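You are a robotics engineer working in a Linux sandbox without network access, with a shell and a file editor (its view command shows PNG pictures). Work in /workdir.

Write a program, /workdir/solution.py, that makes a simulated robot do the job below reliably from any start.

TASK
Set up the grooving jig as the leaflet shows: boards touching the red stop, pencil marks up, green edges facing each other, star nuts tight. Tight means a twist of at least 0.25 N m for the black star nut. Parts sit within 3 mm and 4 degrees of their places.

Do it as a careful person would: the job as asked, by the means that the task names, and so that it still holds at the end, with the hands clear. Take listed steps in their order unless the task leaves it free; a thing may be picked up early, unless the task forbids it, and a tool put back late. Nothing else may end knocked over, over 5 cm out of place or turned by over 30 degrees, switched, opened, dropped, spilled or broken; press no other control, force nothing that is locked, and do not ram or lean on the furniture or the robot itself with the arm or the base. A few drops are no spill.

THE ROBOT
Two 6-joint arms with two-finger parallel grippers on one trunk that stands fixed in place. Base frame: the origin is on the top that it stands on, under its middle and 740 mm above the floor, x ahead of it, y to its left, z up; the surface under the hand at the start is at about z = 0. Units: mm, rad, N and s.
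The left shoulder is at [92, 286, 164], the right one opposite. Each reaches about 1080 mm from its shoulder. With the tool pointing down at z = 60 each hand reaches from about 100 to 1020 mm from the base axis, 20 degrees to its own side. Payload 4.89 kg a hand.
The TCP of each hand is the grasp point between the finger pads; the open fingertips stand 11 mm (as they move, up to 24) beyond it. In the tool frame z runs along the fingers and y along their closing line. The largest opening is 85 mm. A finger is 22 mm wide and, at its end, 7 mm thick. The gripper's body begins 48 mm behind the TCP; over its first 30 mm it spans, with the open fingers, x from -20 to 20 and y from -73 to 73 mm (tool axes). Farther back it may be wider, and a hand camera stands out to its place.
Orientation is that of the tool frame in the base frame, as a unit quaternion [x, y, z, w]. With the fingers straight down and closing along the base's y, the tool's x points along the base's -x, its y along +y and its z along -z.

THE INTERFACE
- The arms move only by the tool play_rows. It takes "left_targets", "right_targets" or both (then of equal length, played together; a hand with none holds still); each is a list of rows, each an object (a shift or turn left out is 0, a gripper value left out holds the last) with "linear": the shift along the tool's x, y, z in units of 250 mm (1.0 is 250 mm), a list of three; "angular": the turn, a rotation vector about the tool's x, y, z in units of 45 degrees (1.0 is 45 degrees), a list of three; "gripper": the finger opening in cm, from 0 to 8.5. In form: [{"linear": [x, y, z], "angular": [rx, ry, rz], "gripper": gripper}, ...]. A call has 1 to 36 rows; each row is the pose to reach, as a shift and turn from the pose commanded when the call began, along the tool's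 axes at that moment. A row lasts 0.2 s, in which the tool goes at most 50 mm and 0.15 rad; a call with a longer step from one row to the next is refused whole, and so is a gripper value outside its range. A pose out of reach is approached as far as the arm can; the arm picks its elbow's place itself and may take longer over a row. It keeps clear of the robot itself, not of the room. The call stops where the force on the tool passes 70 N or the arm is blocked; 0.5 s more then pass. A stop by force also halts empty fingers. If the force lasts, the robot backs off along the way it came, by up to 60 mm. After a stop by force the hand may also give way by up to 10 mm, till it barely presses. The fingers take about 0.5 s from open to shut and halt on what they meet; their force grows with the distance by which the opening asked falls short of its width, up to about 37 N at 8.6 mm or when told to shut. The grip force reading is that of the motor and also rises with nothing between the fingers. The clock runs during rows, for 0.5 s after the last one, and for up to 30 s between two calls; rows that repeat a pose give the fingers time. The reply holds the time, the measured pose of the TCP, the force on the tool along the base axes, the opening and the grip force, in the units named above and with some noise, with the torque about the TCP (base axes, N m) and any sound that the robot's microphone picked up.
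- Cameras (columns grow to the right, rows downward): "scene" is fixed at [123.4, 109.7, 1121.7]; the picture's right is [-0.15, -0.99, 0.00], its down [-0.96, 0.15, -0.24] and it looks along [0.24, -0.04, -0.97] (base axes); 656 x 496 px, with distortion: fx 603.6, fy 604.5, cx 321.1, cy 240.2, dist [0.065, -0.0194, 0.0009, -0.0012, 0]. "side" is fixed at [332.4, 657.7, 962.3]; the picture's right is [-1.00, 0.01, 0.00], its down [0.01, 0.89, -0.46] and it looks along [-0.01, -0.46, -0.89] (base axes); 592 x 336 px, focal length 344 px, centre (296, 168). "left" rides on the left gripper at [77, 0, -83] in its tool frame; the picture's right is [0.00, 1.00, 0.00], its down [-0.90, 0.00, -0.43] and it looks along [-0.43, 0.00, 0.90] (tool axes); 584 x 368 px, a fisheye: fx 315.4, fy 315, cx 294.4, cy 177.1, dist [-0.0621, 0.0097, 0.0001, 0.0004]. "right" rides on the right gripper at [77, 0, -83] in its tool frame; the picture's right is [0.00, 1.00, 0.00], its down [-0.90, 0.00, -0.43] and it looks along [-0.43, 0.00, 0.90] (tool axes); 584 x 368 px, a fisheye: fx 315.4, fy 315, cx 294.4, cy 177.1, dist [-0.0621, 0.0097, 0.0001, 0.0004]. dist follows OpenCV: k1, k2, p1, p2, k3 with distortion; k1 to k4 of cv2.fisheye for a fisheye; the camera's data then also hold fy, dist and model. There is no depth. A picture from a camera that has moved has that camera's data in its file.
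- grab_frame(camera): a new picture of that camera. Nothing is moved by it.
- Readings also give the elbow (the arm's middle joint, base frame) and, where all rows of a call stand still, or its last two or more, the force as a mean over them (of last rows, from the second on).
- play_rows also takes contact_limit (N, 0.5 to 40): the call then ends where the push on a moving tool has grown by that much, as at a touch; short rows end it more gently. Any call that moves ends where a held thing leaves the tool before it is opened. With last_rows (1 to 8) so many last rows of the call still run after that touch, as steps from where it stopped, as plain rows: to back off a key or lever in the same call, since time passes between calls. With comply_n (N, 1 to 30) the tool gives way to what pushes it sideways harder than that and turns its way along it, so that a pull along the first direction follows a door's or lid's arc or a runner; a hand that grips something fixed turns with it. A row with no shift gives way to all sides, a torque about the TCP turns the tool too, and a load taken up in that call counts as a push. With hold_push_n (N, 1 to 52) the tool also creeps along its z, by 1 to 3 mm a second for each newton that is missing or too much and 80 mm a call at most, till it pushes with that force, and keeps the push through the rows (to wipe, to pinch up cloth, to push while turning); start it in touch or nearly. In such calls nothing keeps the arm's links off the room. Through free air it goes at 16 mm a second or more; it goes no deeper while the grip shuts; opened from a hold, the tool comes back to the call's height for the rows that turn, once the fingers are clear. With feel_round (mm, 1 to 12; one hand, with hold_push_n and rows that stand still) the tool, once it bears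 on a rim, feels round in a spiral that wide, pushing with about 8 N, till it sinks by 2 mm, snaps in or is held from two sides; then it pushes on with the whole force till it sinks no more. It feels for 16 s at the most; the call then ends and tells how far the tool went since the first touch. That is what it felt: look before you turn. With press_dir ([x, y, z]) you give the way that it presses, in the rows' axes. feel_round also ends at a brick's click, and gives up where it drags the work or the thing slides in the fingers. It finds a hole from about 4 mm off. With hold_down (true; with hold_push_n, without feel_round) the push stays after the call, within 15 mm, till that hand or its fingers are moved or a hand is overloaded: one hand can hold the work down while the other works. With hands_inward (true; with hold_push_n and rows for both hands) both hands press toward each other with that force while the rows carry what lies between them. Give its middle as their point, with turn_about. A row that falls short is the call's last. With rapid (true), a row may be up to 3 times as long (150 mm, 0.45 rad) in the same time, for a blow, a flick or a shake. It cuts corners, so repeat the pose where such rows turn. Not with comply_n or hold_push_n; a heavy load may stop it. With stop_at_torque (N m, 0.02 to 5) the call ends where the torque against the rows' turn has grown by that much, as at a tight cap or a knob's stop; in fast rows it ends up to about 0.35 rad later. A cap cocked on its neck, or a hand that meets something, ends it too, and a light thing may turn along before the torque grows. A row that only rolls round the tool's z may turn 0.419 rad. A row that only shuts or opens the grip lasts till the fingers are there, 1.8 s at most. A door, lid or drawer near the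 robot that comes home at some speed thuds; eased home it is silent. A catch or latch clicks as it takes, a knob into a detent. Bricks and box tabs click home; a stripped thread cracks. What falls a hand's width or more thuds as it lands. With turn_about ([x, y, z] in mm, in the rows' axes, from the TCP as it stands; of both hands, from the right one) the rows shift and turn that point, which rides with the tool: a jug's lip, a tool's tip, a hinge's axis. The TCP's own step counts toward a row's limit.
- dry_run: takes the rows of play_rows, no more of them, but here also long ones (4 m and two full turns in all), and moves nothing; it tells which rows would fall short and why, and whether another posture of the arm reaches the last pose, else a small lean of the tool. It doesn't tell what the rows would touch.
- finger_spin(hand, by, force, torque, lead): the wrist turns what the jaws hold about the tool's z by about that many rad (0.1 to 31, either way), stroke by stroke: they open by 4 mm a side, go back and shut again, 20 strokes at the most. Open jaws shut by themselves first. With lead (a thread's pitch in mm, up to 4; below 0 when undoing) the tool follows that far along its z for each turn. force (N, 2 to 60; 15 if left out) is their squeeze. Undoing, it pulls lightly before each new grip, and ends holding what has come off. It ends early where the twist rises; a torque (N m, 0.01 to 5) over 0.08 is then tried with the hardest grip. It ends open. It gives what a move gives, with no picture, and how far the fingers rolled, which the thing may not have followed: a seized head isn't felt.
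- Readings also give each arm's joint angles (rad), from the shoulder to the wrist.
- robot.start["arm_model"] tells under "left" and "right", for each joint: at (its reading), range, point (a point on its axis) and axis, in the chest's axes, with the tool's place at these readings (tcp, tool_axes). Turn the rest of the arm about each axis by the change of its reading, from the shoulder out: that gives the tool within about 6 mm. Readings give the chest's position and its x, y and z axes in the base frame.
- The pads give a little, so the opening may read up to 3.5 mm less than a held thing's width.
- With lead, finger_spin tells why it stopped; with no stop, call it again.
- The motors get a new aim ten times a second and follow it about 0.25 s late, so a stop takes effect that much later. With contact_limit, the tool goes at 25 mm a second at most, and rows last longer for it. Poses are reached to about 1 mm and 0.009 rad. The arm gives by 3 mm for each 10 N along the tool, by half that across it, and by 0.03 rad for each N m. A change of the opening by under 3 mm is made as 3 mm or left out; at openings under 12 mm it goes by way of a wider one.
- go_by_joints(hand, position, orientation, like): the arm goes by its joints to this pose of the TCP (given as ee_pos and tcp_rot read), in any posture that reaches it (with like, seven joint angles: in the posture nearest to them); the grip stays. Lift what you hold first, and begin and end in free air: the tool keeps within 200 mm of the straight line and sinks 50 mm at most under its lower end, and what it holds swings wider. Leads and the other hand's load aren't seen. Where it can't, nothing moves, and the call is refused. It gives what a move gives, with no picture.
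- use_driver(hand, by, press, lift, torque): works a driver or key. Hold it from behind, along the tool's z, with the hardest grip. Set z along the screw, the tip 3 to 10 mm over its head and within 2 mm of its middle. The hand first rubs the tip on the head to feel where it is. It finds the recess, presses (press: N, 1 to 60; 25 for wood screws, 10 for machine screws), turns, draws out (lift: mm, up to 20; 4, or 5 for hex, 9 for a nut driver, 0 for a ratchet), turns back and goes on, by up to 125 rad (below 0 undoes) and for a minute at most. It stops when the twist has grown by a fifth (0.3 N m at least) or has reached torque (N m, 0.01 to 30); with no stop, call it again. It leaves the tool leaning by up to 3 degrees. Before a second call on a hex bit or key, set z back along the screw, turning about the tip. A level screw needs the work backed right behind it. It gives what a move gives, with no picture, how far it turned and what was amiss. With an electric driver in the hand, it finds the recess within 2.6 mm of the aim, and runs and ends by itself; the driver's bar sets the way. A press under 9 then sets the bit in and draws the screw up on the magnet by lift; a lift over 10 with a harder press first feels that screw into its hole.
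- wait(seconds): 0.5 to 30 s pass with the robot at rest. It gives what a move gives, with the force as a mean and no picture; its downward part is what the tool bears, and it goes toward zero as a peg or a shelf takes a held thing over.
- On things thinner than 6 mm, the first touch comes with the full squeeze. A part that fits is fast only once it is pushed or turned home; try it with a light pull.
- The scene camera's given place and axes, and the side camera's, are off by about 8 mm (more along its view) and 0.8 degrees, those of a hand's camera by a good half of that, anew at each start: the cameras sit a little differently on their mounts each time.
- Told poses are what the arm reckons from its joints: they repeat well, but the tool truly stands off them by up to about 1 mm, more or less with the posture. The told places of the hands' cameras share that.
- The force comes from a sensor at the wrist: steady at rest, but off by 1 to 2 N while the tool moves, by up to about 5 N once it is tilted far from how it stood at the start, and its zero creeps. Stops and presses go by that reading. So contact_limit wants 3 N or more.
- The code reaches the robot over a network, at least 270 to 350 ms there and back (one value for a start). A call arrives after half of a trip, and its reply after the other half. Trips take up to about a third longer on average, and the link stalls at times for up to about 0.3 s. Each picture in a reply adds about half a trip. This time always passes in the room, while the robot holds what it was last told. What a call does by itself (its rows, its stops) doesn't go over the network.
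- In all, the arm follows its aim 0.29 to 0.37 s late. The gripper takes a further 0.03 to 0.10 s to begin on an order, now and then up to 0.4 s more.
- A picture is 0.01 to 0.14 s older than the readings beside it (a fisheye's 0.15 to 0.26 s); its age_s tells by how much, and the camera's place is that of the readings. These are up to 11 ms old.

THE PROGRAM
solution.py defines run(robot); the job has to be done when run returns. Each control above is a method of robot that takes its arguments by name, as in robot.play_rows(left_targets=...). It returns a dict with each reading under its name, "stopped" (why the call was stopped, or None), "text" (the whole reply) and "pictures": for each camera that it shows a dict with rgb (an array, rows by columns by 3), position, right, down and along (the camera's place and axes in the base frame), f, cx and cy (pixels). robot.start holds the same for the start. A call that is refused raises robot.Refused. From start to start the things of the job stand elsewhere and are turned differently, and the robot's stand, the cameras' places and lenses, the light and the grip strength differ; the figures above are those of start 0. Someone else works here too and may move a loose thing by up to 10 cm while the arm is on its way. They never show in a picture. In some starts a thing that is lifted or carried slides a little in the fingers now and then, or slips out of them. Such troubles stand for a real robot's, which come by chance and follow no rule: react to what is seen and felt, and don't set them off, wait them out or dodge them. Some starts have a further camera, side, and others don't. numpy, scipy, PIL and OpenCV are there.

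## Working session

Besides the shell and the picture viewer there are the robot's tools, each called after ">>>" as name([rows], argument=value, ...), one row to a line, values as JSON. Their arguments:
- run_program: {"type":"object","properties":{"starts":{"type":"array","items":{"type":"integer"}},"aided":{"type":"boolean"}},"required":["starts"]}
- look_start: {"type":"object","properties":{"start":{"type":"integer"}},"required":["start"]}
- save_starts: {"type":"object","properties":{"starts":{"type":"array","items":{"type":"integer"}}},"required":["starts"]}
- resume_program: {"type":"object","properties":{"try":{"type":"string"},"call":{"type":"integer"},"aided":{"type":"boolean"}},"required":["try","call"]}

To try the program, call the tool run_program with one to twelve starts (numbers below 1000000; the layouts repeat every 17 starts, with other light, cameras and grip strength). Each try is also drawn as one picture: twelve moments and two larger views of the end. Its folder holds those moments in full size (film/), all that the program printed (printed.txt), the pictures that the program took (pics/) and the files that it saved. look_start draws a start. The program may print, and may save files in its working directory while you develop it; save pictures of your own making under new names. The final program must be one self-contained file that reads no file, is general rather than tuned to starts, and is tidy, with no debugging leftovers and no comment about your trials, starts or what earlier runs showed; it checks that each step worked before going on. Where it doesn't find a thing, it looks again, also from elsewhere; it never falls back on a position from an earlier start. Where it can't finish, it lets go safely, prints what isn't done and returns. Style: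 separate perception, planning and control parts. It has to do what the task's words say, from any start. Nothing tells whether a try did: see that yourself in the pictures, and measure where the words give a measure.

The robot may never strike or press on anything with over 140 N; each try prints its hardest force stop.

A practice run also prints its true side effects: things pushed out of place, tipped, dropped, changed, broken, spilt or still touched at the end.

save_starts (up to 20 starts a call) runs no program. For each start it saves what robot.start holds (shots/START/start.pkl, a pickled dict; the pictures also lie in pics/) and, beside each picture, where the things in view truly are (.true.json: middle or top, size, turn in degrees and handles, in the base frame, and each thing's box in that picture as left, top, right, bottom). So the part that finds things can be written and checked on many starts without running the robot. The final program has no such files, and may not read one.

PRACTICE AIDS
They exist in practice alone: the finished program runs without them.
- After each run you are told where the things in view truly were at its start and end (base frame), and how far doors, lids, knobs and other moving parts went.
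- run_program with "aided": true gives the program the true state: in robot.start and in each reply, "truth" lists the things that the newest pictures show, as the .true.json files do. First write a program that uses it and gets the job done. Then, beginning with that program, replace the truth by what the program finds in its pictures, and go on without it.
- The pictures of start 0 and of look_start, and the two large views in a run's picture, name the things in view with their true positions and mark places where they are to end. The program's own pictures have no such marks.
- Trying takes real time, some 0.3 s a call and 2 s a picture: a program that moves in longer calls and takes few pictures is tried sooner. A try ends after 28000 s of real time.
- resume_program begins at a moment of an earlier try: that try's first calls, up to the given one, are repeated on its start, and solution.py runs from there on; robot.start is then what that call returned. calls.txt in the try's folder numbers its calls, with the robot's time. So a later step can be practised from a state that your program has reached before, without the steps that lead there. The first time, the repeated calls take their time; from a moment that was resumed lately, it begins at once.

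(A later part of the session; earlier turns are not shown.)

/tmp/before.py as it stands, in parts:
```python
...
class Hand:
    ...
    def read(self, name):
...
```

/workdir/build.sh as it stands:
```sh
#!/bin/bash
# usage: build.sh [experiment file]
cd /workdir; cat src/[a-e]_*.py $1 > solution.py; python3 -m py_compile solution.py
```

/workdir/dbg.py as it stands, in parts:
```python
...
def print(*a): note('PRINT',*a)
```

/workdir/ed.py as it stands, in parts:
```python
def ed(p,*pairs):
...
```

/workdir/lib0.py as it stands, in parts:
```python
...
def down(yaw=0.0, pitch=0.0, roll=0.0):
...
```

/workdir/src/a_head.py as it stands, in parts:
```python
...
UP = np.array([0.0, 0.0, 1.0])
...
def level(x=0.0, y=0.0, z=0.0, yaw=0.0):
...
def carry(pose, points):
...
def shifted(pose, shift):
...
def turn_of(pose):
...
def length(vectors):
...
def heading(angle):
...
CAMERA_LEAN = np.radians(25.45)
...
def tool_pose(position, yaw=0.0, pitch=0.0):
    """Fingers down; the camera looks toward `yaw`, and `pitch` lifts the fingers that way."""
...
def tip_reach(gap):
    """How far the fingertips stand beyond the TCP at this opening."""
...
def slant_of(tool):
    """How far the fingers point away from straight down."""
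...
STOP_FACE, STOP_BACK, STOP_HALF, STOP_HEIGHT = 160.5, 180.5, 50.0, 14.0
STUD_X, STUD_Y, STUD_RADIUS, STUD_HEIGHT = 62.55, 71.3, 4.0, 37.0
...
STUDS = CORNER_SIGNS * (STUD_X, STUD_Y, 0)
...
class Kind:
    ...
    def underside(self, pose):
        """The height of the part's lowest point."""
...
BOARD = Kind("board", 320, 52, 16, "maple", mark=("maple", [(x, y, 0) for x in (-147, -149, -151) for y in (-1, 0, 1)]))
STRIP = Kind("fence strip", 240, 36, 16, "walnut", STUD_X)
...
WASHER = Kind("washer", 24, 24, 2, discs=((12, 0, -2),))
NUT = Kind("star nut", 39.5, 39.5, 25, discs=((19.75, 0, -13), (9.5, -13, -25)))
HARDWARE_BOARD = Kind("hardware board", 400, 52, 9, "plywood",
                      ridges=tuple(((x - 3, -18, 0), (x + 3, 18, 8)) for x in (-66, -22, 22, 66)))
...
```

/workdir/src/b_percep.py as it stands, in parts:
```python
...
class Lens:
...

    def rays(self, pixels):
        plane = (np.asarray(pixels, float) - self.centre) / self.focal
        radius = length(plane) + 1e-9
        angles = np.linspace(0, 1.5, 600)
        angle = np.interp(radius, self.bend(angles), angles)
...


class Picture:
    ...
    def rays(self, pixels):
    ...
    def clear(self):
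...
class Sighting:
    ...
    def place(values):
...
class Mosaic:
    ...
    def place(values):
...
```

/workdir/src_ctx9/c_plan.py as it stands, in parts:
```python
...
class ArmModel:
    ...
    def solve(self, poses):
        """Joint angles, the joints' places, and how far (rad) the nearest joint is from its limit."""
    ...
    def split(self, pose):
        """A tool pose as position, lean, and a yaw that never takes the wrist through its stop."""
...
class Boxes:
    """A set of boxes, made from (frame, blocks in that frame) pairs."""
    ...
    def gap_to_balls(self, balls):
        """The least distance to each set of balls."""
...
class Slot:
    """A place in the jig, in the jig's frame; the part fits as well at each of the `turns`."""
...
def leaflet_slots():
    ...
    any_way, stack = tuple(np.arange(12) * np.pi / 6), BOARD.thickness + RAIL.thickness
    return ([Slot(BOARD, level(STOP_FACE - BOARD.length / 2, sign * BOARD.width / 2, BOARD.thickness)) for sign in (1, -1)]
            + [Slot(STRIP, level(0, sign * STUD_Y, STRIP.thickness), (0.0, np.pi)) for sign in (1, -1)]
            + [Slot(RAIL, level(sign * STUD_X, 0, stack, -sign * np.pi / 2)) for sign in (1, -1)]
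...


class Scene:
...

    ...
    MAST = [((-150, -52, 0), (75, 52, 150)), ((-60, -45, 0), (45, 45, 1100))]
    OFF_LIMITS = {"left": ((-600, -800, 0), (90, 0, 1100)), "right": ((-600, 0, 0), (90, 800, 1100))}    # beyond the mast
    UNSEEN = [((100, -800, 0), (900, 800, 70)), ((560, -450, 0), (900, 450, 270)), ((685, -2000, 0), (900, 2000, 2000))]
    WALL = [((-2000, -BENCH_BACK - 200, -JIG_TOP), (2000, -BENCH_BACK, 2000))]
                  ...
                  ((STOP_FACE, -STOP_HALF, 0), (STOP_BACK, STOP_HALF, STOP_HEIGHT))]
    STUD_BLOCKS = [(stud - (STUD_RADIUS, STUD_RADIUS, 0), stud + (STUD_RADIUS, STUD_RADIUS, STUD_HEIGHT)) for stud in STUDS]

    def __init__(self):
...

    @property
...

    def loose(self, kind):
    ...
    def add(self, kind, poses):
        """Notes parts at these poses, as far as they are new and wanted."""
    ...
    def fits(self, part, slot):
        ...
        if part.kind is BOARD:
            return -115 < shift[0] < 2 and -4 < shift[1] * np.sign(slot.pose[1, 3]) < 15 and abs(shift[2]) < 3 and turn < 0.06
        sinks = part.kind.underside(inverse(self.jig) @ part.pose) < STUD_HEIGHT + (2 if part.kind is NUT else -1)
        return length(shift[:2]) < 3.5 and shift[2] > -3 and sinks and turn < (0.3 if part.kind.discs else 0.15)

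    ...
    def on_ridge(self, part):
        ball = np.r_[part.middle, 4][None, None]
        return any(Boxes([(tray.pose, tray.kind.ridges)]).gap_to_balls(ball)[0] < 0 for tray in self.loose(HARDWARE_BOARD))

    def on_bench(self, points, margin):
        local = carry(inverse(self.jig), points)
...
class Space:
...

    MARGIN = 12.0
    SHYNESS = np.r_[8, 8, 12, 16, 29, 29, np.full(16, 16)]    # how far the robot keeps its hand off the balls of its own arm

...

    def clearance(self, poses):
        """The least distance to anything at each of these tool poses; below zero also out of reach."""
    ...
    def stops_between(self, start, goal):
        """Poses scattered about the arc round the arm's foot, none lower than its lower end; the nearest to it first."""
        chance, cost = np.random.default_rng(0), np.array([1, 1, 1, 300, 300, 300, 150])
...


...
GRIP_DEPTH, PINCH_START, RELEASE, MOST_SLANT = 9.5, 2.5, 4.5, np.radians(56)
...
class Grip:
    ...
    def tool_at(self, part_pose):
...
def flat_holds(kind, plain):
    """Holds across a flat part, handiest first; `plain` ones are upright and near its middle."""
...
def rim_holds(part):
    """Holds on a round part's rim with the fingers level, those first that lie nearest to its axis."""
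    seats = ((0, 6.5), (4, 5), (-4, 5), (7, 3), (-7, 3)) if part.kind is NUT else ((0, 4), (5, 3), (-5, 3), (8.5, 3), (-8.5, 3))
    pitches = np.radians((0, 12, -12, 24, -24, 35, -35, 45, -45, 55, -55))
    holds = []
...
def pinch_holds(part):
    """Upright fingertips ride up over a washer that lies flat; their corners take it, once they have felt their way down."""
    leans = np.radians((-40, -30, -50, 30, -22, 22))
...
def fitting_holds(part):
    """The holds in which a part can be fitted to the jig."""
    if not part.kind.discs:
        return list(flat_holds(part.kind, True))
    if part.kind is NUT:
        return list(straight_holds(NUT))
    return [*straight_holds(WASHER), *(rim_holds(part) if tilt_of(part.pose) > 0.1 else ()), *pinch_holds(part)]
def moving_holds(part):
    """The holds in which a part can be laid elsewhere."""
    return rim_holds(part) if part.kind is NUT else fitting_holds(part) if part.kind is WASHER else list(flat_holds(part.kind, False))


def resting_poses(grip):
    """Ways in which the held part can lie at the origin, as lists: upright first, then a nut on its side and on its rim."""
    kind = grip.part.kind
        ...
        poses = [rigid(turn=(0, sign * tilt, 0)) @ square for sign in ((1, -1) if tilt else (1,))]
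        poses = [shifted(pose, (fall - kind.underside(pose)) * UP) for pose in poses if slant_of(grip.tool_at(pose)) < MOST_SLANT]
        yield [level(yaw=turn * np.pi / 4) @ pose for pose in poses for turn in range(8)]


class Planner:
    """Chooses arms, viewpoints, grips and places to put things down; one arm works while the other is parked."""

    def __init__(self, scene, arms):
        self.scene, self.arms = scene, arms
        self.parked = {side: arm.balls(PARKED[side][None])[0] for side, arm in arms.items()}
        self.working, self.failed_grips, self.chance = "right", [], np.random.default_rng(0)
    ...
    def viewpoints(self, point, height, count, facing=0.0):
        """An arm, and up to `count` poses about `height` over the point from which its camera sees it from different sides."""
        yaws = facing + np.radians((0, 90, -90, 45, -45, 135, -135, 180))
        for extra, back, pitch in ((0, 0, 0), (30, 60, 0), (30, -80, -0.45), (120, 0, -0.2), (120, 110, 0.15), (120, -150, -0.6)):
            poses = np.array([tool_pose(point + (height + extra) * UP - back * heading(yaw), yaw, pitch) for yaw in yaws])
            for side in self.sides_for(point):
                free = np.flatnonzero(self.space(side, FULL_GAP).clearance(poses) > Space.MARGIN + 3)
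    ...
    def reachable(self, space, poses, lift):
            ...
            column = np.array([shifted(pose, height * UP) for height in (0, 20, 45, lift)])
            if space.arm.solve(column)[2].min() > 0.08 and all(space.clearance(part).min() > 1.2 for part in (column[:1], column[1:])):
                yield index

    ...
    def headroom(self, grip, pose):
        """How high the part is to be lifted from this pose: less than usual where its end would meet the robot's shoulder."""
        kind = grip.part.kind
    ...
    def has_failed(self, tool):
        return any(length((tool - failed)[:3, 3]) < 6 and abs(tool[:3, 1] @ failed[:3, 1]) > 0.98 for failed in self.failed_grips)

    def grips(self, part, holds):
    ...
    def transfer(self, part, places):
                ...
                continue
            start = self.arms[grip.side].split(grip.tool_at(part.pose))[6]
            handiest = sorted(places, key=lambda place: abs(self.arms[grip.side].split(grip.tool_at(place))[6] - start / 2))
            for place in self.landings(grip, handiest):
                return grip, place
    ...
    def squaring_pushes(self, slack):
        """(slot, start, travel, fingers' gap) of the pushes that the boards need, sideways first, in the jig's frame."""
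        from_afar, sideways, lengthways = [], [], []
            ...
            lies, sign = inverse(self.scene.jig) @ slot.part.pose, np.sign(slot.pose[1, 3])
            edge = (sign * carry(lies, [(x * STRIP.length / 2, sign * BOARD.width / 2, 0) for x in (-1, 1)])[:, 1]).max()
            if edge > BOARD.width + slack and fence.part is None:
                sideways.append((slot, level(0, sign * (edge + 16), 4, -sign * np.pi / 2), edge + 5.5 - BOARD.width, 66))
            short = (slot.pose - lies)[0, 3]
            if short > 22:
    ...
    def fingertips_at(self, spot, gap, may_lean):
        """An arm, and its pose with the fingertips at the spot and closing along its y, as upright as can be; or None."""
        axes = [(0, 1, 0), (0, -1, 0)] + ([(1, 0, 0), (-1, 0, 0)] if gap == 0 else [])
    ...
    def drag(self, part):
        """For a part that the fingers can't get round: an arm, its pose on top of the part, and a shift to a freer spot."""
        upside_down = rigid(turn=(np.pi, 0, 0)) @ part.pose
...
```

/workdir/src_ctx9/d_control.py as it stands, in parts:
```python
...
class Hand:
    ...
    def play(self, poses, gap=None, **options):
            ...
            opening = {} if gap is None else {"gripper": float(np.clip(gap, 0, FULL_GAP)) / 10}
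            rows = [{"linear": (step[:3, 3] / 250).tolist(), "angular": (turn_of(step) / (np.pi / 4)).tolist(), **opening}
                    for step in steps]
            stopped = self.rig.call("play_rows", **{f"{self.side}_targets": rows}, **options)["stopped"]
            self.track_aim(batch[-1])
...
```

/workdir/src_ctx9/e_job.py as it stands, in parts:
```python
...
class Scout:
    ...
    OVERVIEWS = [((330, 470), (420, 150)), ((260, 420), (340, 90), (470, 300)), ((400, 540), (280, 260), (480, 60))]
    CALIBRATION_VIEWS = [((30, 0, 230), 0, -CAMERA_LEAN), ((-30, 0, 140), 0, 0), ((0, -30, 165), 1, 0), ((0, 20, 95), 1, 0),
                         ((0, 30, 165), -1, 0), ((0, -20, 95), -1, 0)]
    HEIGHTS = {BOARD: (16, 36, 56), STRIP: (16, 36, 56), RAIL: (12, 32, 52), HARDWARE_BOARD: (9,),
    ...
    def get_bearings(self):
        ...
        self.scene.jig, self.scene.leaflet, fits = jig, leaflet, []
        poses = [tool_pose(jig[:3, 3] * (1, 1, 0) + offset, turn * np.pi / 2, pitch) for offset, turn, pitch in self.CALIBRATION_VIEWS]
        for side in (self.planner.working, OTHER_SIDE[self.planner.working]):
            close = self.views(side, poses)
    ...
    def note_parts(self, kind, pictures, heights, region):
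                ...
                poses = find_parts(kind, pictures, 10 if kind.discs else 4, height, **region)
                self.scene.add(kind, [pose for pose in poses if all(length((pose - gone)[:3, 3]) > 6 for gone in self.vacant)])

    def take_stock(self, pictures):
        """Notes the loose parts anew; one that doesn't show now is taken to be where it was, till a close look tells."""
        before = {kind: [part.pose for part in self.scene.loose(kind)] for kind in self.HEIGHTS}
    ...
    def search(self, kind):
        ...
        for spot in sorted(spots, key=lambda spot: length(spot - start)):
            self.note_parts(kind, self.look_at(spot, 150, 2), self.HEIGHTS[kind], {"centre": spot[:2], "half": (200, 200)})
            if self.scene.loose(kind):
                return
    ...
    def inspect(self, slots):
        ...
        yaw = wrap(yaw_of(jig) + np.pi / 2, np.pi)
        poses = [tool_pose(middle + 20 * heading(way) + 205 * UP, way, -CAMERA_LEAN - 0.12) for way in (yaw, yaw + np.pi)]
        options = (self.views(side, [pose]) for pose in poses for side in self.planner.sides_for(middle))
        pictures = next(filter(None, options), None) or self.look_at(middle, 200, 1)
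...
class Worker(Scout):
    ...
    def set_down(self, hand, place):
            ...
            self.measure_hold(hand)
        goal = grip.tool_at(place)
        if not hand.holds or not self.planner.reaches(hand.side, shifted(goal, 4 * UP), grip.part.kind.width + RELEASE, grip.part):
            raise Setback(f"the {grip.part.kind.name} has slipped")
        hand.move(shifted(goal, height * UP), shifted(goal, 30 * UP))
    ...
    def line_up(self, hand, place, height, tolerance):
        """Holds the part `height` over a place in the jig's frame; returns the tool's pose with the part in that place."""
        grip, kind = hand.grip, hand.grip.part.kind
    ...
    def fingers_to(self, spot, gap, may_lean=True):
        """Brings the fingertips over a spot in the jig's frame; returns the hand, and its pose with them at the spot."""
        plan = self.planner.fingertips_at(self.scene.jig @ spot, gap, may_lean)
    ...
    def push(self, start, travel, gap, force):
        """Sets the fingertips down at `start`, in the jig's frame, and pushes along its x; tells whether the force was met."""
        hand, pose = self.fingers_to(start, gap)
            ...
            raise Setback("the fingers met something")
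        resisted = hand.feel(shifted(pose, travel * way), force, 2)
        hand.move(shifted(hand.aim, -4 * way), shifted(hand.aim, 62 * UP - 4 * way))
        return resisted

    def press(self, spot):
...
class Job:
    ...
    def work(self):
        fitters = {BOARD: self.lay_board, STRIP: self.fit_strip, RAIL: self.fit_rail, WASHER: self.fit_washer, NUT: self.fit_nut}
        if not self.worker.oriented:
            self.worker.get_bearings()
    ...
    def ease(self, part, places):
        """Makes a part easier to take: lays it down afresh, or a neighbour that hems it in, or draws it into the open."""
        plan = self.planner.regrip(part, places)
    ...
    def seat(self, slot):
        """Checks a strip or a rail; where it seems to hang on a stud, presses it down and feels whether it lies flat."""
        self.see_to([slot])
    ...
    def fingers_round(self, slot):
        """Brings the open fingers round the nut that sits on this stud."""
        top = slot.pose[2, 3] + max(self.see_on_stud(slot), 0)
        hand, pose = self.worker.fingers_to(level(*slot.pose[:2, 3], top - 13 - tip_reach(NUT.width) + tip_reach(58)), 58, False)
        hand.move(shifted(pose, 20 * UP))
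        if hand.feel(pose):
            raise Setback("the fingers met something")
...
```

```bash
cd /workdir && sed -n 60,67p src/b_percep.py; python3 - <<'E'
from ed import ed
ed('b_percep.py','''    def rays(self, pixels):
        return self.lens.rays(pixels) @ self.pose[:3, :3].T

''','')
ed('c_plan.py',
'''    return ([Slot(BOARD, level(STOP_FACE - BOARD.length / 2, sign * BOARD.width / 2, BOARD.thickness)) for sign in (1, -1)]
''','''    at_stop = STOP_FACE - BOARD.length / 2
    return ([Slot(BOARD, level(at_stop, sign * BOARD.width / 2, BOARD.thickness)) for sign in (1, -1)]
''',
'''    OFF_LIMITS = {"left": ((-600, -800, 0), (90, 0, 1100)), "right": ((-600, 0, 0), (90, 800, 1100))}    # beyond the mast
''','''    OFF_LIMITS = {"left": ((-600, -800, 0), (90, 0, 1100)),    # beyond the mast
                  "right": ((-600, 0, 0), (90, 800, 1100))}
''',
'''stud + (STUD_RADIUS, STUD_RADIUS, STUD_HEIGHT)) for stud in STUDS]''','''stud + (STUD_RADIUS, STUD_RADIUS, STUD_HEIGHT))
                   for stud in STUDS]''',
'''            return -115 < shift[0] < 2 and -4 < shift[1] * np.sign(slot.pose[1, 3]) < 15 and abs(shift[2]) < 3 and turn < 0.06
''','''            outward = shift[1] * np.sign(slot.pose[1, 3])
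            return -115 < shift[0] < 2 and -4 < outward < 15 and abs(shift[2]) < 3 and turn < 0.06
''',
'''        return any(Boxes([(tray.pose, tray.kind.ridges)]).gap_to_balls(ball)[0] < 0 for tray in self.loose(HARDWARE_BOARD))
''','''        return any(Boxes([(tray.pose, tray.kind.ridges)]).gap_to_balls(ball)[0] < 0
                   for tray in self.loose(HARDWARE_BOARD))
''',
'''# how far the robot keeps its hand off the balls of its own arm''','''# how far the robot keeps its hand off its arms' balls''',
'''"""Poses scattered about the arc round the arm's foot, none lower than its lower end; the nearest to it first."""''',
'''"""Poses scattered about the arc round the arm's foot, none below its lower end; the nearest to it first."""''',
'''    seats = ((0, 6.5), (4, 5), (-4, 5), (7, 3), (-7, 3)) if part.kind is NUT else ((0, 4), (5, 3), (-5, 3), (8.5, 3), (-8.5, 3))
''','''    seats = {NUT: ((0, 6.5), (4, 5), (-4, 5), (7, 3), (-7, 3)),
             WASHER: ((0, 4), (5, 3), (-5, 3), (8.5, 3), (-8.5, 3))}[part.kind]
''',
'''"""Upright fingertips ride up over a washer that lies flat; their corners take it, once they have felt their way down."""''',
'''"""Upright fingertips ride up over a washer that lies flat; their corners take it, once they touch down."""''',
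'''    return rim_holds(part) if part.kind is NUT else fitting_holds(part) if part.kind is WASHER else list(flat_holds(part.kind, False))
''','''    if not part.kind.discs:
        return list(flat_holds(part.kind, False))
    return rim_holds(part) if part.kind is NUT else fitting_holds(part)
''',
'''"""Ways in which the held part can lie at the origin, as lists: upright first, then a nut on its side and on its rim."""''',
'''"""Lists of ways in which the held part can lie at the origin: upright, then a nut on its side and on its rim."""''',
'''        poses = [shifted(pose, (fall - kind.underside(pose)) * UP) for pose in poses if slant_of(grip.tool_at(pose)) < MOST_SLANT]
''','''        poses = [shifted(pose, (fall - kind.underside(pose)) * UP) for pose in poses
                 if slant_of(grip.tool_at(pose)) < MOST_SLANT]
''',
'''arm's works''' if 0 else '''one arm works while the other is parked."""

    def __init__''','''one arm works while the other is parked."""

    STANCES = [(0, 0, 0), (30, 60, 0), (30, -80, -0.45), (120, 0, -0.2), (120, 110, 0.15), (120, -150, -0.6)]

    def __init__''',
'''"""An arm, and up to `count` poses about `height` over the point from which its camera sees it from different sides."""''',
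'''"""An arm, and `count` poses about `height` over the point from which its camera sees it from several sides."""''',
'''        for extra, back, pitch in ((0, 0, 0), (30, 60, 0), (30, -80, -0.45), (120, 0, -0.2), (120, 110, 0.15), (120, -150, -0.6)):
            poses = np.array([tool_pose(point + (height + extra) * UP - back * heading(yaw), yaw, pitch) for yaw in yaws])
''','''        for extra, back, pitch in self.STANCES:
            above = point + (height + extra) * UP
            poses = np.array([tool_pose(above - back * heading(yaw), yaw, pitch) for yaw in yaws])
''',
'''            if space.arm.solve(column)[2].min() > 0.08 and all(space.clearance(part).min() > 1.2 for part in (column[:1], column[1:])):
''','''            in_reach = space.arm.solve(column)[2].min() > 0.08
            if in_reach and all(space.clearance(stretch).min() > 1.2 for stretch in (column[:1], column[1:])):
''',
'''"""How high the part is to be lifted from this pose: less than usual where its end would meet the robot's shoulder."""''',
'''"""How high to lift the part from this pose: less than usual where its end would meet the robot's shoulder."""''',
'''abs(tool[:3, 1] @ failed[:3, 1]) > 0.98 for failed in self.failed_grips)''','''abs(tool[:3, 1] @ failed[:3, 1]) > 0.98
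                   for failed in self.failed_grips)''',
'''            start = self.arms[grip.side].split(grip.tool_at(part.pose))[6]
            handiest = sorted(places, key=lambda place: abs(self.arms[grip.side].split(grip.tool_at(place))[6] - start / 2))
''','''            arm = self.arms[grip.side]
            roll = arm.split(grip.tool_at(part.pose))[6]
            handiest = sorted(places, key=lambda place: abs(arm.split(grip.tool_at(place))[6] - roll / 2))
''',
'''"""(slot, start, travel, fingers' gap) of the pushes that the boards need, sideways first, in the jig's frame."""''',
'''"""(slot, start, travel, fingers' gap) of the pushes that the boards need, in order, in the jig's frame."""''',
'''            edge = (sign * carry(lies, [(x * STRIP.length / 2, sign * BOARD.width / 2, 0) for x in (-1, 1)])[:, 1]).max()
            if edge > BOARD.width + slack and fence.part is None:
                sideways.append((slot, level(0, sign * (edge + 16), 4, -sign * np.pi / 2), edge + 5.5 - BOARD.width, 66))
''','''            outer_side = carry(lies, [(x * STRIP.length / 2, sign * BOARD.width / 2, 0) for x in (-1, 1)])
            edge = (sign * outer_side[:, 1]).max()
            if edge > BOARD.width + slack and fence.part is None:
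                start = level(0, sign * (edge + 16), 4, -sign * np.pi / 2)
                sideways.append((slot, start, edge + 5.5 - BOARD.width, 66))
''',
'''"""An arm, and its pose with the fingertips at the spot and closing along its y, as upright as can be; or None."""''',
'''"""An arm, and its most upright pose with the fingertips at the spot and closing along its y; or None."""''',
'''"""For a part that the fingers can't get round: an arm, its pose on top of the part, and a shift to a freer spot."""''',
'''"""For a part that the fingers can't get round: an arm, its pose on the part, and a shift to a freer spot."""''')
ed('d_control.py','''            rows = [{"linear": (step[:3, 3] / 250).tolist(), "angular": (turn_of(step) / (np.pi / 4)).tolist(), **opening}
                    for step in steps]
''','''            rows = [dict(opening, linear=(step[:3, 3] / 250).tolist(), angular=(turn_of(step) / (np.pi / 4)).tolist())
                    for step in steps]
''')
ed('e_job.py',
'''((0, -30, 165), 1, 0), ((0, 20, 95), 1, 0),
                         ((0, 30, 165), -1, 0), ((0, -20, 95), -1, 0)]''','''((0, -30, 165), 1, 0),
                         ((0, 20, 95), 1, 0), ((0, 30, 165), -1, 0), ((0, -20, 95), -1, 0)]''',
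'''turn * np.pi / 2, pitch) for offset, turn, pitch in self.CALIBRATION_VIEWS]''','''turn * np.pi / 2, pitch)
                 for offset, turn, pitch in self.CALIBRATION_VIEWS]''',
'''                self.scene.add(kind, [pose for pose in poses if all(length((pose - gone)[:3, 3]) > 6 for gone in self.vacant)])
''','''                poses = [pose for pose in poses if all(length((pose - gone)[:3, 3]) > 6 for gone in self.vacant)]
                self.scene.add(kind, poses)
''',
'''"""Notes the loose parts anew; one that doesn't show now is taken to be where it was, till a close look tells."""''',
'''"""Notes the loose parts anew; one that doesn't show now keeps its last place, till a close look tells."""''',
'''            self.note_parts(kind, self.look_at(spot, 150, 2), self.HEIGHTS[kind], {"centre": spot[:2], "half": (200, 200)})
''','''            region = {"centre": spot[:2], "half": (200, 200)}
            self.note_parts(kind, self.look_at(spot, 150, 2), self.HEIGHTS[kind], region)
''',
'''-CAMERA_LEAN - 0.12) for way in (yaw, yaw + np.pi)]''','''-CAMERA_LEAN - 0.12)
                 for way in (yaw, yaw + np.pi)]''',
'''        goal = grip.tool_at(place)
        if not hand.holds or not self.planner.reaches(hand.side, shifted(goal, 4 * UP), grip.part.kind.width + RELEASE, grip.part):
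''','''        goal, gap = grip.tool_at(place), grip.part.kind.width + RELEASE
        if not hand.holds or not self.planner.reaches(hand.side, shifted(goal, 4 * UP), gap, grip.part):
''',
'''"""Holds the part `height` over a place in the jig's frame; returns the tool's pose with the part in that place."""''',
'''"""Holds the part `height` over a place in the jig's frame; returns the tool's pose with the part there."""''',
'''"""Brings the fingertips over a spot in the jig's frame; returns the hand, and its pose with them at the spot."""''',
'''"""Brings the fingertips over a spot in the jig's frame; returns the hand, and its pose with them there."""''',
'''"""Sets the fingertips down at `start`, in the jig's frame, and pushes along its x; tells whether the force was met."""''',
'''"""Sets the fingertips down at `start`, in the jig's frame, and pushes along its x with the force at most."""''',
'''        resisted = hand.feel(shifted(pose, travel * way), force, 2)
        hand.move(shifted(hand.aim, -4 * way), shifted(hand.aim, 62 * UP - 4 * way))
        return resisted
''','''        hand.feel(shifted(pose, travel * way), force, 2)
        hand.move(shifted(hand.aim, -4 * way), shifted(hand.aim, 62 * UP - 4 * way))
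''',
'''RAIL: self.fit_rail, WASHER: self.fit_washer, NUT: self.fit_nut}''','''RAIL: self.fit_rail,
                   WASHER: self.fit_washer, NUT: self.fit_nut}''',
'''"""Makes a part easier to take: lays it down afresh, or a neighbour that hems it in, or draws it into the open."""''',
'''"""Makes a part easier to take: lays it down afresh, or a neighbour that hems it in, or draws it clear."""''',
'''"""Checks a strip or a rail; where it seems to hang on a stud, presses it down and feels whether it lies flat."""''',
'''"""Checks a strip or a rail; where it seems to hang on a stud, presses it down and feels if it lies flat."""''',
'''        top = slot.pose[2, 3] + max(self.see_on_stud(slot), 0)
        hand, pose = self.worker.fingers_to(level(*slot.pose[:2, 3], top - 13 - tip_reach(NUT.width) + tip_reach(58)), 58, False)
''','''        top = slot.pose[2, 3] + max(self.see_on_stud(slot), 0)
        tips = level(*slot.pose[:2, 3], top - 13 - tip_reach(NUT.width) + tip_reach(58))
        hand, pose = self.worker.fingers_to(tips, 58, False)
''')
E
./build.sh; awk '{ if (length($0)>120) print FNR":"$0 }' solution.py; grep -n "\.push(\|\.rays(\|\.rays\b" solution.py; sed -n '/^def rigid/,/^JIG_TOP/p' src/a_head.py | head -0
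```

```text
    def project(self, points):
        return self.lens.pixels(carry(inverse(self.pose), points))

    def rays(self, pixels):
        return self.lens.rays(pixels) @ self.pose[:3, :3].T

    def covered_by(self, frame, blocks, margin):
207:        self.all_rays = self.rays(np.stack([columns, rows], -1)).astype(np.float32)
2315:                self.worker.push(start, travel, gap, 8)
```

```bash
cd /workdir && python3 - <<'E'
from ed import ed
ed('c_plan.py','''    STANCES = [(0, 0, 0)''','''    # Ways to look at a point, the best first: how much higher, how far back, and at what pitch.
    STANCES = [(0, 0, 0)''')
E
./build.sh; python3 - <<'E'
import ast,difflib
def norm(p):
    t=ast.parse(open(p).read())
    for n in ast.walk(t):
        if isinstance(n,(ast.FunctionDef,ast.ClassDef)) and ast.get_docstring(n) and len(n.body)>1: n.body=n.body[1:]
    return ast.unparse(t).split('\n')
d=[l for l in difflib.unified_diff(norm('/tmp/before.py'),norm('solution.py'),n=0,lineterm='') if not l.startswith('@@')]
print(len(d))
E
timeout 500 python3 t_plan2.py "[0,5,9]" 2>&1 | tail -12 | cut -c1-220; timeout 200 python3 t_reg.py "027_start13[15]" | cut -c1-300
```

```text
109
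0 8s l l l l l r l l l l l l.6 [r(462,-240 y-34 t179) s55>(476,-256 y179 t86) s38][r(476,-256 y179 t86) s54>(476,-256 y180 t0) s31]l [r(226,-359 y172 t0) s24>(316,-288 y135 t0) s24]r
5 5s r l r l r r r r r r l r.12 r [r(202,-440 y89 t0) s24>(348,-448 y0 t0) s24]r
9 11s l{h60 c17 2 1s} l{h40 c12 1 0s}push11 l{h93 c31 2 2s} [r(158,-237 y-10 t0) s14>(508,-448 y-90 t0) s14]r{h93 c69 2 0s} r [r(250,-351 y-175 t0) s14>(348,-416 y135 t0) s14]r l l r [N (395,94 y-90 t0) s0>(380,288 y0 t0
027_start131 []
027_start135 []
```

```bash
cd /workdir && ./build.sh && rm -rf src_ctx9 && cp -r src src_ctx9 && md5sum solution.py && tail -4 solution.py
```

```text
57abef9ca3e8201ff62bde9eace2158f  solution.py


def run(robot):
    Job(robot).do()
```

>>> run_program(starts=[145,146,147,148,149,150,151])

```text
start 145: the program ran to its end; ended at 1833 s after 547 calls; force stops 0; side effects: none; picture: runs/029_start145/film.png
truly, at the start (base frame, mm): penciled maple board middle [260.0, 242.0, 8.0], turned -1.0 degrees; walnut fence strip middle [286.0, 492.0, 8.0], turned 5.0 degrees; green-edged guide rail middle [250.0, -351.0, 6.0], turned 95.0 degrees; penciled maple board middle [309.0, 358.0, 8.0], turned -1.0 degrees; walnut fence strip middle [158.0, -237.0, 8.0], turned -10.0 degrees; green-edged guide rail middle [321.0, -438.0, 6.0], turned 82.0 degrees; wide washer middle [395.0, 46.0, 18.0], turned -90.0 degrees; wide washer middle [395.0, 2.0, 18.0], turned -90.0 degrees; wide washer middle [395.0, -42.0, 18.0], turned -90.0 degrees; wide washer middle [395.0, -86.0, 18.0], turned -90.0 degrees; black star nut middle [358.0, 172.0, 13.0], turned 13.0 degrees; black star nut middle [395.0, 94.0, 22.0], turned -90.0 degrees; black star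 nut middle [400.0, -308.0, 13.0], turned -10.0 degrees; black star nut middle [432.0, -140.0, 15.0], turned 57.0 degrees; grooving jig leaflet middle [570.0, -33.0, 133.0], turned -92.0 degrees; hardware board middle [395.0, -20.0, 9.0], turned -90.0 degrees
truly, at the end (base frame, mm): penciled maple board middle [204.0, -20.0, 26.0], turned -90.0 degrees; walnut fence strip middle [159.0, -20.0, 26.0], turned 90.0 degrees; green-edged guide rail middle [230.0, -83.0, 40.0], turned -90.0 degrees; penciled maple board middle [256.0, -20.0, 26.0], turned -90.0 degrees; walnut fence strip middle [301.0, -20.0, 26.0], turned -90.0 degrees; green-edged guide rail middle [230.0, 43.0, 40.0], turned 90.0 degrees; wide washer middle [301.0, -83.0, 47.0], turned -67.0 degrees; wide washer middle [159.0, 42.0, 47.0], turned -97.0 degrees; wide washer middle [301.0, 42.0, 47.0], turned 11.0 degrees; wide washer middle [158.0, -83.0, 47.0], turned -177.0 degrees; black star nut middle [159.0, 42.0, 60.0], turned -63.0 degrees; black star nut middle [301.0, 42.0, 60.0], turned 150.0 degrees; black star nut middle [159.0, -83.0, 60.0], turned -153.0 degrees; black star nut middle [301.0, -83.0, 60.0], turned 145.0 degrees; pointed walnut brace middle [287.0, 827.0, 15.0], turned 0.0 degrees; pointed walnut brace middle [287.0, 860.0, 15.0], turned 0.0 degrees
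board 2: stopped in row 14 (left hand): the held thing left the tool; the commanded pose is now the measured one
The jig is set up.

start 146: the program ran to its end; ended at 1807 s after 567 calls; force stops 0; side effects: none; picture: runs/029_start146/film.png
truly, at the start (base frame, mm): penciled maple board middle [414.0, 225.0, 8.0], turned 1.0 degrees; walnut fence strip middle [343.0, 499.0, 8.0], turned 82.0 degrees; green-edged guide rail middle [325.0, -320.0, 6.0], turned 90.0 degrees; penciled maple board middle [369.0, 309.0, 8.0], turned 0.0 degrees; walnut fence strip middle [320.0, -256.0, 8.0], turned 2.0 degrees; green-edged guide rail middle [278.0, -447.0, 6.0], turned -89.0 degrees; wide washer middle [507.0, -22.0, 18.0], turned -86.0 degrees; wide washer middle [510.0, -66.0, 18.0], turned -86.0 degrees; wide washer middle [513.0, -110.0, 18.0], turned -86.0 degrees; wide washer middle [516.0, -154.0, 18.0], turned -86.0 degrees; black star nut middle [523.0, 86.0, 22.0], turned -7.0 degrees; black star nut middle [504.0, 26.0, 22.0], turned -86.0 degrees; black star nut middle [532.0, -335.0, 13.0], turned 85.0 degrees; black star nut middle [191.0, -370.0, 13.0], turned -153.0 degrees; grooving jig leaflet middle [669.0, -48.0, 133.0], turned -89.0 degrees; hardware board middle [511.0, -88.0, 9.0], turned -86.0 degrees
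truly, at the end (base frame, mm): penciled maple board middle [304.0, -20.0, 26.0], turned -90.0 degrees; walnut fence strip middle [401.0, -20.0, 26.0], turned 90.0 degrees; green-edged guide rail middle [330.0, 42.0, 40.0], turned 90.0 degrees; penciled maple board middle [356.0, -20.0, 26.0], turned -90.0 degrees; walnut fence strip middle [259.0, -20.0, 26.0], turned 90.0 degrees; green-edged guide rail middle [330.0, -83.0, 40.0], turned -90.0 degrees; wide washer middle [402.0, -83.0, 47.0], turned -161.0 degrees; wide washer middle [258.0, 43.0, 47.0], turned 0.0 degrees; wide washer middle [402.0, 43.0, 47.0], turned -22.0 degrees; wide washer middle [259.0, -83.0, 47.0], turned -157.0 degrees; black star nut middle [259.0, 42.0, 60.0], turned 140.0 degrees; black star nut middle [401.0, 42.0, 60.0], turned 28.0 degrees; black star nut middle [259.0, -83.0, 60.0], turned -59.0 degrees; black star nut middle [401.0, -83.0, 60.0], turned -175.0 degrees; pointed walnut brace middle [283.0, 827.0, 15.0], turned 0.0 degrees; pointed walnut brace middle [387.0, 827.0, 15.0], turned 0.0 degrees
guide rail 1: the guide rail is not where it was
The jig is set up.

start 147: the program ran to its end; ended at 1634 s after 528 calls; force stops 0; side effects: none; picture: runs/029_start147/film.png
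truly, at the start (base frame, mm): penciled maple board middle [406.0, 347.0, 8.0], turned 0.0 degrees; walnut fence strip middle [198.0, 596.0, 8.0], turned -4.0 degrees; green-edged guide rail middle [353.0, -226.0, 6.0], turned 84.0 degrees; penciled maple board middle [314.0, 433.0, 8.0], turned 6.0 degrees; walnut fence strip middle [296.0, -150.0, 8.0], turned 2.0 degrees; green-edged guide rail middle [313.0, -337.0, 6.0], turned -89.0 degrees; wide washer middle [508.0, 156.0, 18.0], turned -92.0 degrees; wide washer middle [507.0, 112.0, 18.0], turned -92.0 degrees; wide washer middle [505.0, 68.0, 18.0], turned -92.0 degrees; wide washer middle [503.0, 24.0, 18.0], turned -92.0 degrees; black star nut middle [513.0, 268.0, 22.0], turned -92.0 degrees; black star nut middle [510.0, 204.0, 22.0], turned -92.0 degrees; black star nut middle [501.0, -24.0, 22.0], turned -92.0 degrees; black star nut middle [508.0, -167.0, 13.0], turned -10.0 degrees; grooving jig leaflet middle [663.0, -54.0, 133.0], turned -91.0 degrees; hardware board middle [506.0, 90.0, 9.0], turned -92.0 degrees
truly, at the end (base frame, mm): penciled maple board middle [304.0, 80.0, 26.0], turned -90.0 degrees; walnut fence strip middle [402.0, 80.0, 26.0], turned -90.0 degrees; green-edged guide rail middle [330.0, 142.0, 40.0], turned 90.0 degrees; penciled maple board middle [356.0, 80.0, 26.0], turned -90.0 degrees; walnut fence strip middle [259.0, 80.0, 26.0], turned 90.0 degrees; green-edged guide rail middle [330.0, 18.0, 40.0], turned -90.0 degrees; wide washer middle [401.0, 17.0, 47.0], turned -97.0 degrees; wide washer middle [259.0, 142.0, 47.0], turned -153.0 degrees; wide washer middle [401.0, 143.0, 47.0], turned -112.0 degrees; wide washer middle [258.0, 17.0, 47.0],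 turned 2.0 degrees; black star nut middle [259.0, 142.0, 60.0], turned 114.0 degrees; black star nut middle [401.0, 142.0, 60.0], turned 81.0 degrees; black star nut middle [259.0, 17.0, 60.0], turned 147.0 degrees; black star nut middle [401.0, 17.0, 60.0], turned -160.0 degrees
The jig is set up.

start 148: the program ran to its end; ended at 1782 s after 547 calls; force stops 0; side effects: none; picture: runs/029_start148/film.png
truly, at the start (base frame, mm): penciled maple board middle [425.0, 342.0, 8.0], turned 1.0 degrees; walnut fence strip middle [211.0, 526.0, 8.0], turned -8.0 degrees; green-edged guide rail middle [300.0, -236.0, 6.0], turned 87.0 degrees; penciled maple board middle [387.0, 421.0, 8.0], turned -2.0 degrees; walnut fence strip middle [324.0, -141.0, 8.0], turned 1.0 degrees; green-edged guide rail middle [315.0, -347.0, 6.0], turned -94.0 degrees; wide washer middle [490.0, 158.0, 18.0], turned -88.0 degrees; wide washer middle [491.0, 114.0, 18.0], turned -88.0 degrees; wide washer middle [492.0, 70.0, 18.0], turned -88.0 degrees; wide washer middle [494.0, 26.0, 18.0], turned -88.0 degrees; black star nut middle [454.0, 269.0, 21.0], turned -124.0 degrees; black star nut middle [526.0, 259.0, 13.0], turned -82.0 degrees; black star nut middle [458.0, -276.0, 13.0], turned 13.0 degrees; black star nut middle [520.0, -205.0, 13.0], turned -65.0 degrees; grooving jig leaflet middle [679.0, 80.0, 133.0], turned -90.0 degrees; hardware board middle [492.0, 92.0, 9.0], turned -88.0 degrees
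truly, at the end (base frame, mm): penciled maple board middle [303.0, 80.0, 26.0], turned -90.0 degrees; walnut fence strip middle [401.0, 80.0, 26.0], turned -90.0 degrees; green-edged guide rail middle [330.0, 143.0, 40.0], turned 90.0 degrees; penciled maple board middle [355.0, 80.0, 26.0], turned -90.0 degrees; walnut fence strip middle [259.0, 80.0, 26.0], turned 90.0 degrees; green-edged guide rail middle [330.0, 17.0, 40.0], turned -90.0 degrees; wide washer middle [259.0, 143.0, 47.0], turned -22.0 degrees; wide washer middle [401.0, 142.0, 47.0], turned -99.0 degrees; wide washer middle [401.0, 17.0, 47.0], turned 5.0 degrees; wide washer middle [259.0, 17.0, 47.0], turned 7.0 degrees; black star nut middle [259.0, 142.0, 60.0], turned -150.0 degrees; black star nut middle [401.0, 143.0, 60.0], turned 148.0 degrees; black star nut middle [401.0, 17.0, 60.0], turned -153.0 degrees; black star nut middle [259.0, 18.0, 60.0], turned -14.0 degrees
board 2: the board is not where it was
fence strip 2: a fence strip lies beside its place
The jig is set up.

start 149: the program ran to its end; ended at 1563 s after 503 calls; force stops 0; side effects: none; picture: runs/029_start149/film.png
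truly, at the start (base frame, mm): penciled maple board middle [342.0, 366.0, 8.0], turned 0.0 degrees; walnut fence strip middle [271.0, 601.0, 8.0], turned -17.0 degrees; green-edged guide rail middle [325.0, -220.0, 6.0], turned 90.0 degrees; penciled maple board middle [379.0, 453.0, 8.0], turned -178.0 degrees; walnut fence strip middle [248.0, -151.0, 8.0], turned -9.0 degrees; green-edged guide rail middle [209.0, -311.0, 6.0], turned 93.0 degrees; wide washer middle [509.0, 107.0, 18.0], turned -89.0 degrees; wide washer middle [510.0, 63.0, 18.0], turned -89.0 degrees; wide washer middle [510.0, 19.0, 18.0], turned -89.0 degrees; wide washer middle [511.0, -25.0, 18.0], turned -89.0 degrees; black star nut middle [456.0, 275.0, 13.0], turned -162.0 degrees; black star nut middle [509.0, 155.0, 22.0], turned -89.0 degrees; black star nut middle [500.0, -214.0, 13.0], turned 84.0 degrees; black star nut middle [411.0, -318.0, 13.0], turned 83.0 degrees; grooving jig leaflet middle [650.0, 15.0, 133.0], turned -90.0 degrees; hardware board middle [510.0, 41.0, 9.0], turned -89.0 degrees
truly, at the end (base frame, mm): penciled maple board middle [304.0, 80.0, 26.0], turned -90.0 degrees; walnut fence strip middle [401.0, 80.0, 26.0], turned -90.0 degrees; green-edged guide rail middle [330.0, 142.0, 40.0], turned 90.0 degrees; penciled maple board middle [356.0, 80.0, 26.0], turned -90.0 degrees; walnut fence strip middle [258.0, 80.0, 26.0], turned -90.0 degrees; green-edged guide rail middle [330.0, 17.0, 40.0], turned -90.0 degrees; wide washer middle [401.0, 17.0, 47.0], turned -122.0 degrees; wide washer middle [259.0, 142.0, 47.0], turned -104.0 degrees; wide washer middle [259.0, 18.0, 47.0], turned -100.0 degrees; black star nut middle [259.0, 143.0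, 60.0], turned -151.0 degrees; black star nut middle [401.0, 143.0, 60.0], turned -69.0 degrees; black star nut middle [259.0, 18.0, 60.0], turned -127.0 degrees; black star nut middle [401.0, 18.0, 60.0], turned -96.0 degrees
The jig is set up.

start 150: the program ran to its end; ended at 4899 s after 1626 calls; force stops 0; side effects: none; picture: runs/029_start150/film.png
truly, at the start (base frame, mm): penciled maple board middle [299.0, 386.0, 8.0], turned -1.0 degrees; walnut fence strip middle [330.0, 602.0, 8.0], turned -41.0 degrees; green-edged guide rail middle [378.0, -199.0, 6.0], turned 94.0 degrees; penciled maple board middle [325.0, 469.0, 8.0], turned 0.0 degrees; walnut fence strip middle [280.0, -106.0, 8.0], turned 3.0 degrees; green-edged guide rail middle [99.0, -266.0, 6.0], turned 27.0 degrees; wide washer middle [444.0, 199.0, 18.0], turned -90.0 degrees; wide washer middle [444.0, 155.0, 18.0], turned -90.0 degrees; wide washer middle [444.0, 111.0, 18.0], turned -90.0 degrees; wide washer middle [444.0, 67.0, 18.0], turned -90.0 degrees; black star nut middle [499.0, 176.0, 13.0], turned 91.0 degrees; black star nut middle [444.0, 247.0, 22.0], turned -90.0 degrees; black star nut middle [519.0, -152.0, 13.0], turned 154.0 degrees; black star nut middle [362.0, -288.0, 13.0], turned 149.0 degrees; grooving jig leaflet middle [629.0, 130.0, 133.0], turned -90.0 degrees; hardware board middle [444.0, 133.0, 9.0], turned -90.0 degrees
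truly, at the end (base frame, mm): penciled maple board middle [306.0, 130.0, 26.0], turned -90.0 degrees; walnut fence strip middle [352.0, 130.0, 26.0], turned -90.0 degrees; green-edged guide rail middle [280.0, 192.0, 40.0], turned 90.0 degrees; penciled maple board middle [254.0, 130.0, 26.0], turned -90.0 degrees; walnut fence strip middle [209.0, 130.0, 26.0], turned 90.0 degrees; green-edged guide rail middle [84.0, -255.0, 20.0], turned 55.0 degrees; wide washer middle [444.0, 199.0, 18.0], turned -90.0 degrees; wide washer middle [444.0, 155.0, 18.0], turned -90.0 degrees; wide washer middle [444.0, 111.0, 18.0], turned -90.0 degrees; wide washer middle [444.0, 67.0, 18.0], turned -90.0 degrees; black star nut middle [499.0, 176.0, 13.0], turned 91.0 degrees; black star nut middle [444.0, 247.0, 22.0], turned -90.0 degrees; black star nut middle [519.0, -152.0, 13.0], turned 154.0 degrees; black star nut middle [362.0, -288.0, 13.0], turned 149.0 degrees
guide rail 2: there is no free way for the arm
guide rail 2: no guide rail is to be found
guide rail 2: the guide rail is not where it was
guide rail 2: no guide rail is to be found
guide rail 2: no guide rail is to be found
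guide rail 2: the guide rail is not where it was
guide rail 2: no guide rail is to be found
guide rail 2: no guide rail is to be found
guide rail 2: no guide rail is to be found
guide rail 2: no guide rail is to be found
guide rail 2: the fingers can't get at the guide rail
guide rail 2: the fingers can't get at the guide rail
guide rail 2: the guide rail is not where it was
guide rail 2: the guide rail is not where it was
guide rail 2: no guide rail is to be found
guide rail 2: no guide rail is to be found
guide rail 2: the guide rail is not where it was
guide rail 2: the fingers can't get at the guide rail
Not done: guide rail 2, washer 1, washer 2, washer 3, washer 4, star nut 1, star nut 2, star nut 3, star nut 4, the last check

start 151: the program ran to its end; ended at 1807 s after 567 calls; force stops 0; side effects: none; picture: runs/029_start151/film.png
truly, at the start (base frame, mm): penciled maple board middle [316.0, 192.0, 8.0], turned -3.0 degrees; walnut fence strip middle [259.0, 428.0, 8.0], turned -69.0 degrees; green-edged guide rail middle [243.0, -396.0, 6.0], turned 80.0 degrees; penciled maple board middle [325.0, 269.0, 8.0], turned 0.0 degrees; walnut fence strip middle [167.0, -305.0, 8.0], turned -5.0 degrees; green-edged guide rail middle [220.0, -498.0, 6.0], turned 75.0 degrees; wide washer middle [445.0, -4.0, 18.0], turned -90.0 degrees; wide washer middle [445.0, -48.0, 18.0], turned -90.0 degrees; wide washer middle [445.0, -92.0, 18.0], turned -90.0 degrees; wide washer middle [445.0, -136.0, 18.0], turned -90.0 degrees; black star nut middle [402.0, 113.0, 15.0], turned -84.0 degrees; black star nut middle [493.0, 102.0, 13.0], turned -3.0 degrees; black star nut middle [358.0, -305.0, 13.0], turned -128.0 degrees; black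 star nut middle [463.0, -313.0, 13.0], turned -118.0 degrees; grooving jig leaflet middle [629.0, -70.0, 133.0], turned -90.0 degrees; hardware board middle [445.0, -70.0, 9.0], turned -90.0 degrees
truly, at the end (base frame, mm): penciled maple board middle [254.0, -70.0, 26.0], turned -90.0 degrees; walnut fence strip middle [351.0, -70.0, 26.0], turned -90.0 degrees; green-edged guide rail middle [280.0, -8.0, 40.0], turned 90.0 degrees; penciled maple board middle [306.0, -70.0, 26.0], turned -90.0 degrees; walnut fence strip middle [209.0, -70.0, 26.0], turned 90.0 degrees; green-edged guide rail middle [281.0, -132.0, 40.0], turned -90.0 degrees; wide washer middle [209.0, -8.0, 47.0], turned 159.0 degrees; wide washer middle [351.0, -132.0, 47.0], turned -73.0 degrees; wide washer middle [208.0, -133.0, 47.0], turned -97.0 degrees; black star nut middle [209.0, -7.0, 60.0], turned 104.0 degrees; black star nut middle [351.0, -7.0, 60.0], turned 70.0 degrees; black star nut middle [209.0, -132.0, 60.0], turned 99.0 degrees; black star nut middle [351.0, -133.0, 60.0], turned 136.0 degrees; pointed walnut brace middle [337.0, 777.0, 15.0], turned 0.0 degrees; pointed walnut brace middle [337.0, 810.0, 15.0], turned 0.0 degrees; short lattice bar middle [285.0, 855.0, 15.0], turned 0.0 degrees
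board 2: the board is not where it was
The jig is set up.
```

```bash
cd /workdir; ls runs/029_start150 runs/029_start150/pics | head -20; ls runs/029_start150/pics | wc -l; sed -n 235,300p runs/029_start150/calls.txt | cut -c1-170
```

```text
runs/029_start150:
calls.txt
film
film.png
pics
printed.txt
solution.py

runs/029_start150/pics:
000_left.json
000_left.png
000_right.json
000_right.png
000_scene.json
000_scene.png
000_side.json
000_side.png
008_right.json
008_right.png
010_right.json
1486
235 498.1 s play_rows
236 498.4 s grab_frame
237 500.4 s play_rows
238 500.8 s grab_frame
239 503.8 s play_rows
240 505.6 s play_rows
241 507.8 s play_rows
242 508.1 s grab_frame
243 511.1 s play_rows
244 512.5 s play_rows
245 514.1 s play_rows
246 516.3 s play_rows
247 521.2 s play_rows
248 521.5 s grab_frame
249 526.3 s play_rows
250 526.6 s grab_frame
251 530.0 s play_rows
252 530.4 s grab_frame
253 539.1 s play_rows
254 539.4 s grab_frame
255 542.6 s play_rows
256 543.0 s grab_frame
257 545.8 s play_rows
258 546.1 s grab_frame
259 549.9 s play_rows
260 553.1 s play_rows
261 553.5 s grab_frame
262 556.7 s play_rows
263 557.0 s grab_frame
264 559.8 s play_rows
265 560.1 s grab_frame
266 593.9 s play_rows
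267 600.6 s play_rows
268 600.9 s grab_frame
269 607.2 s play_rows
270 607.5 s grab_frame
271 615.2 s play_rows
272 615.6 s grab_frame
273 620.7 s play_rows
274 621.1 s grab_frame
275 626.4 s play_rows
276 626.7 s grab_frame
277 630.7 s play_rows
278 631.0 s grab_frame
279 642.9 s play_rows
280 645.1 s play_rows
281 645.5 s grab_frame
282 649.5 s play_rows
283 649.8 s grab_frame
284 657.7 s play_rows
285 658.1 s grab_frame
286 660.9 s play_rows
287 661.2 s grab_frame
288 670.3 s play_rows
289 670.6 s grab_frame
290 673.2 s play_rows
291 673.5 s grab_frame
292 678.1 s play_rows
293 678.4 s grab_frame
294 681.0 s play_rows
295 681.4 s grab_frame
296 685.9 s play_rows
297 686.2 s grab_frame
298 690.2 s play_rows
299 690.6 s grab_frame
300 697.0 s play_rows
```

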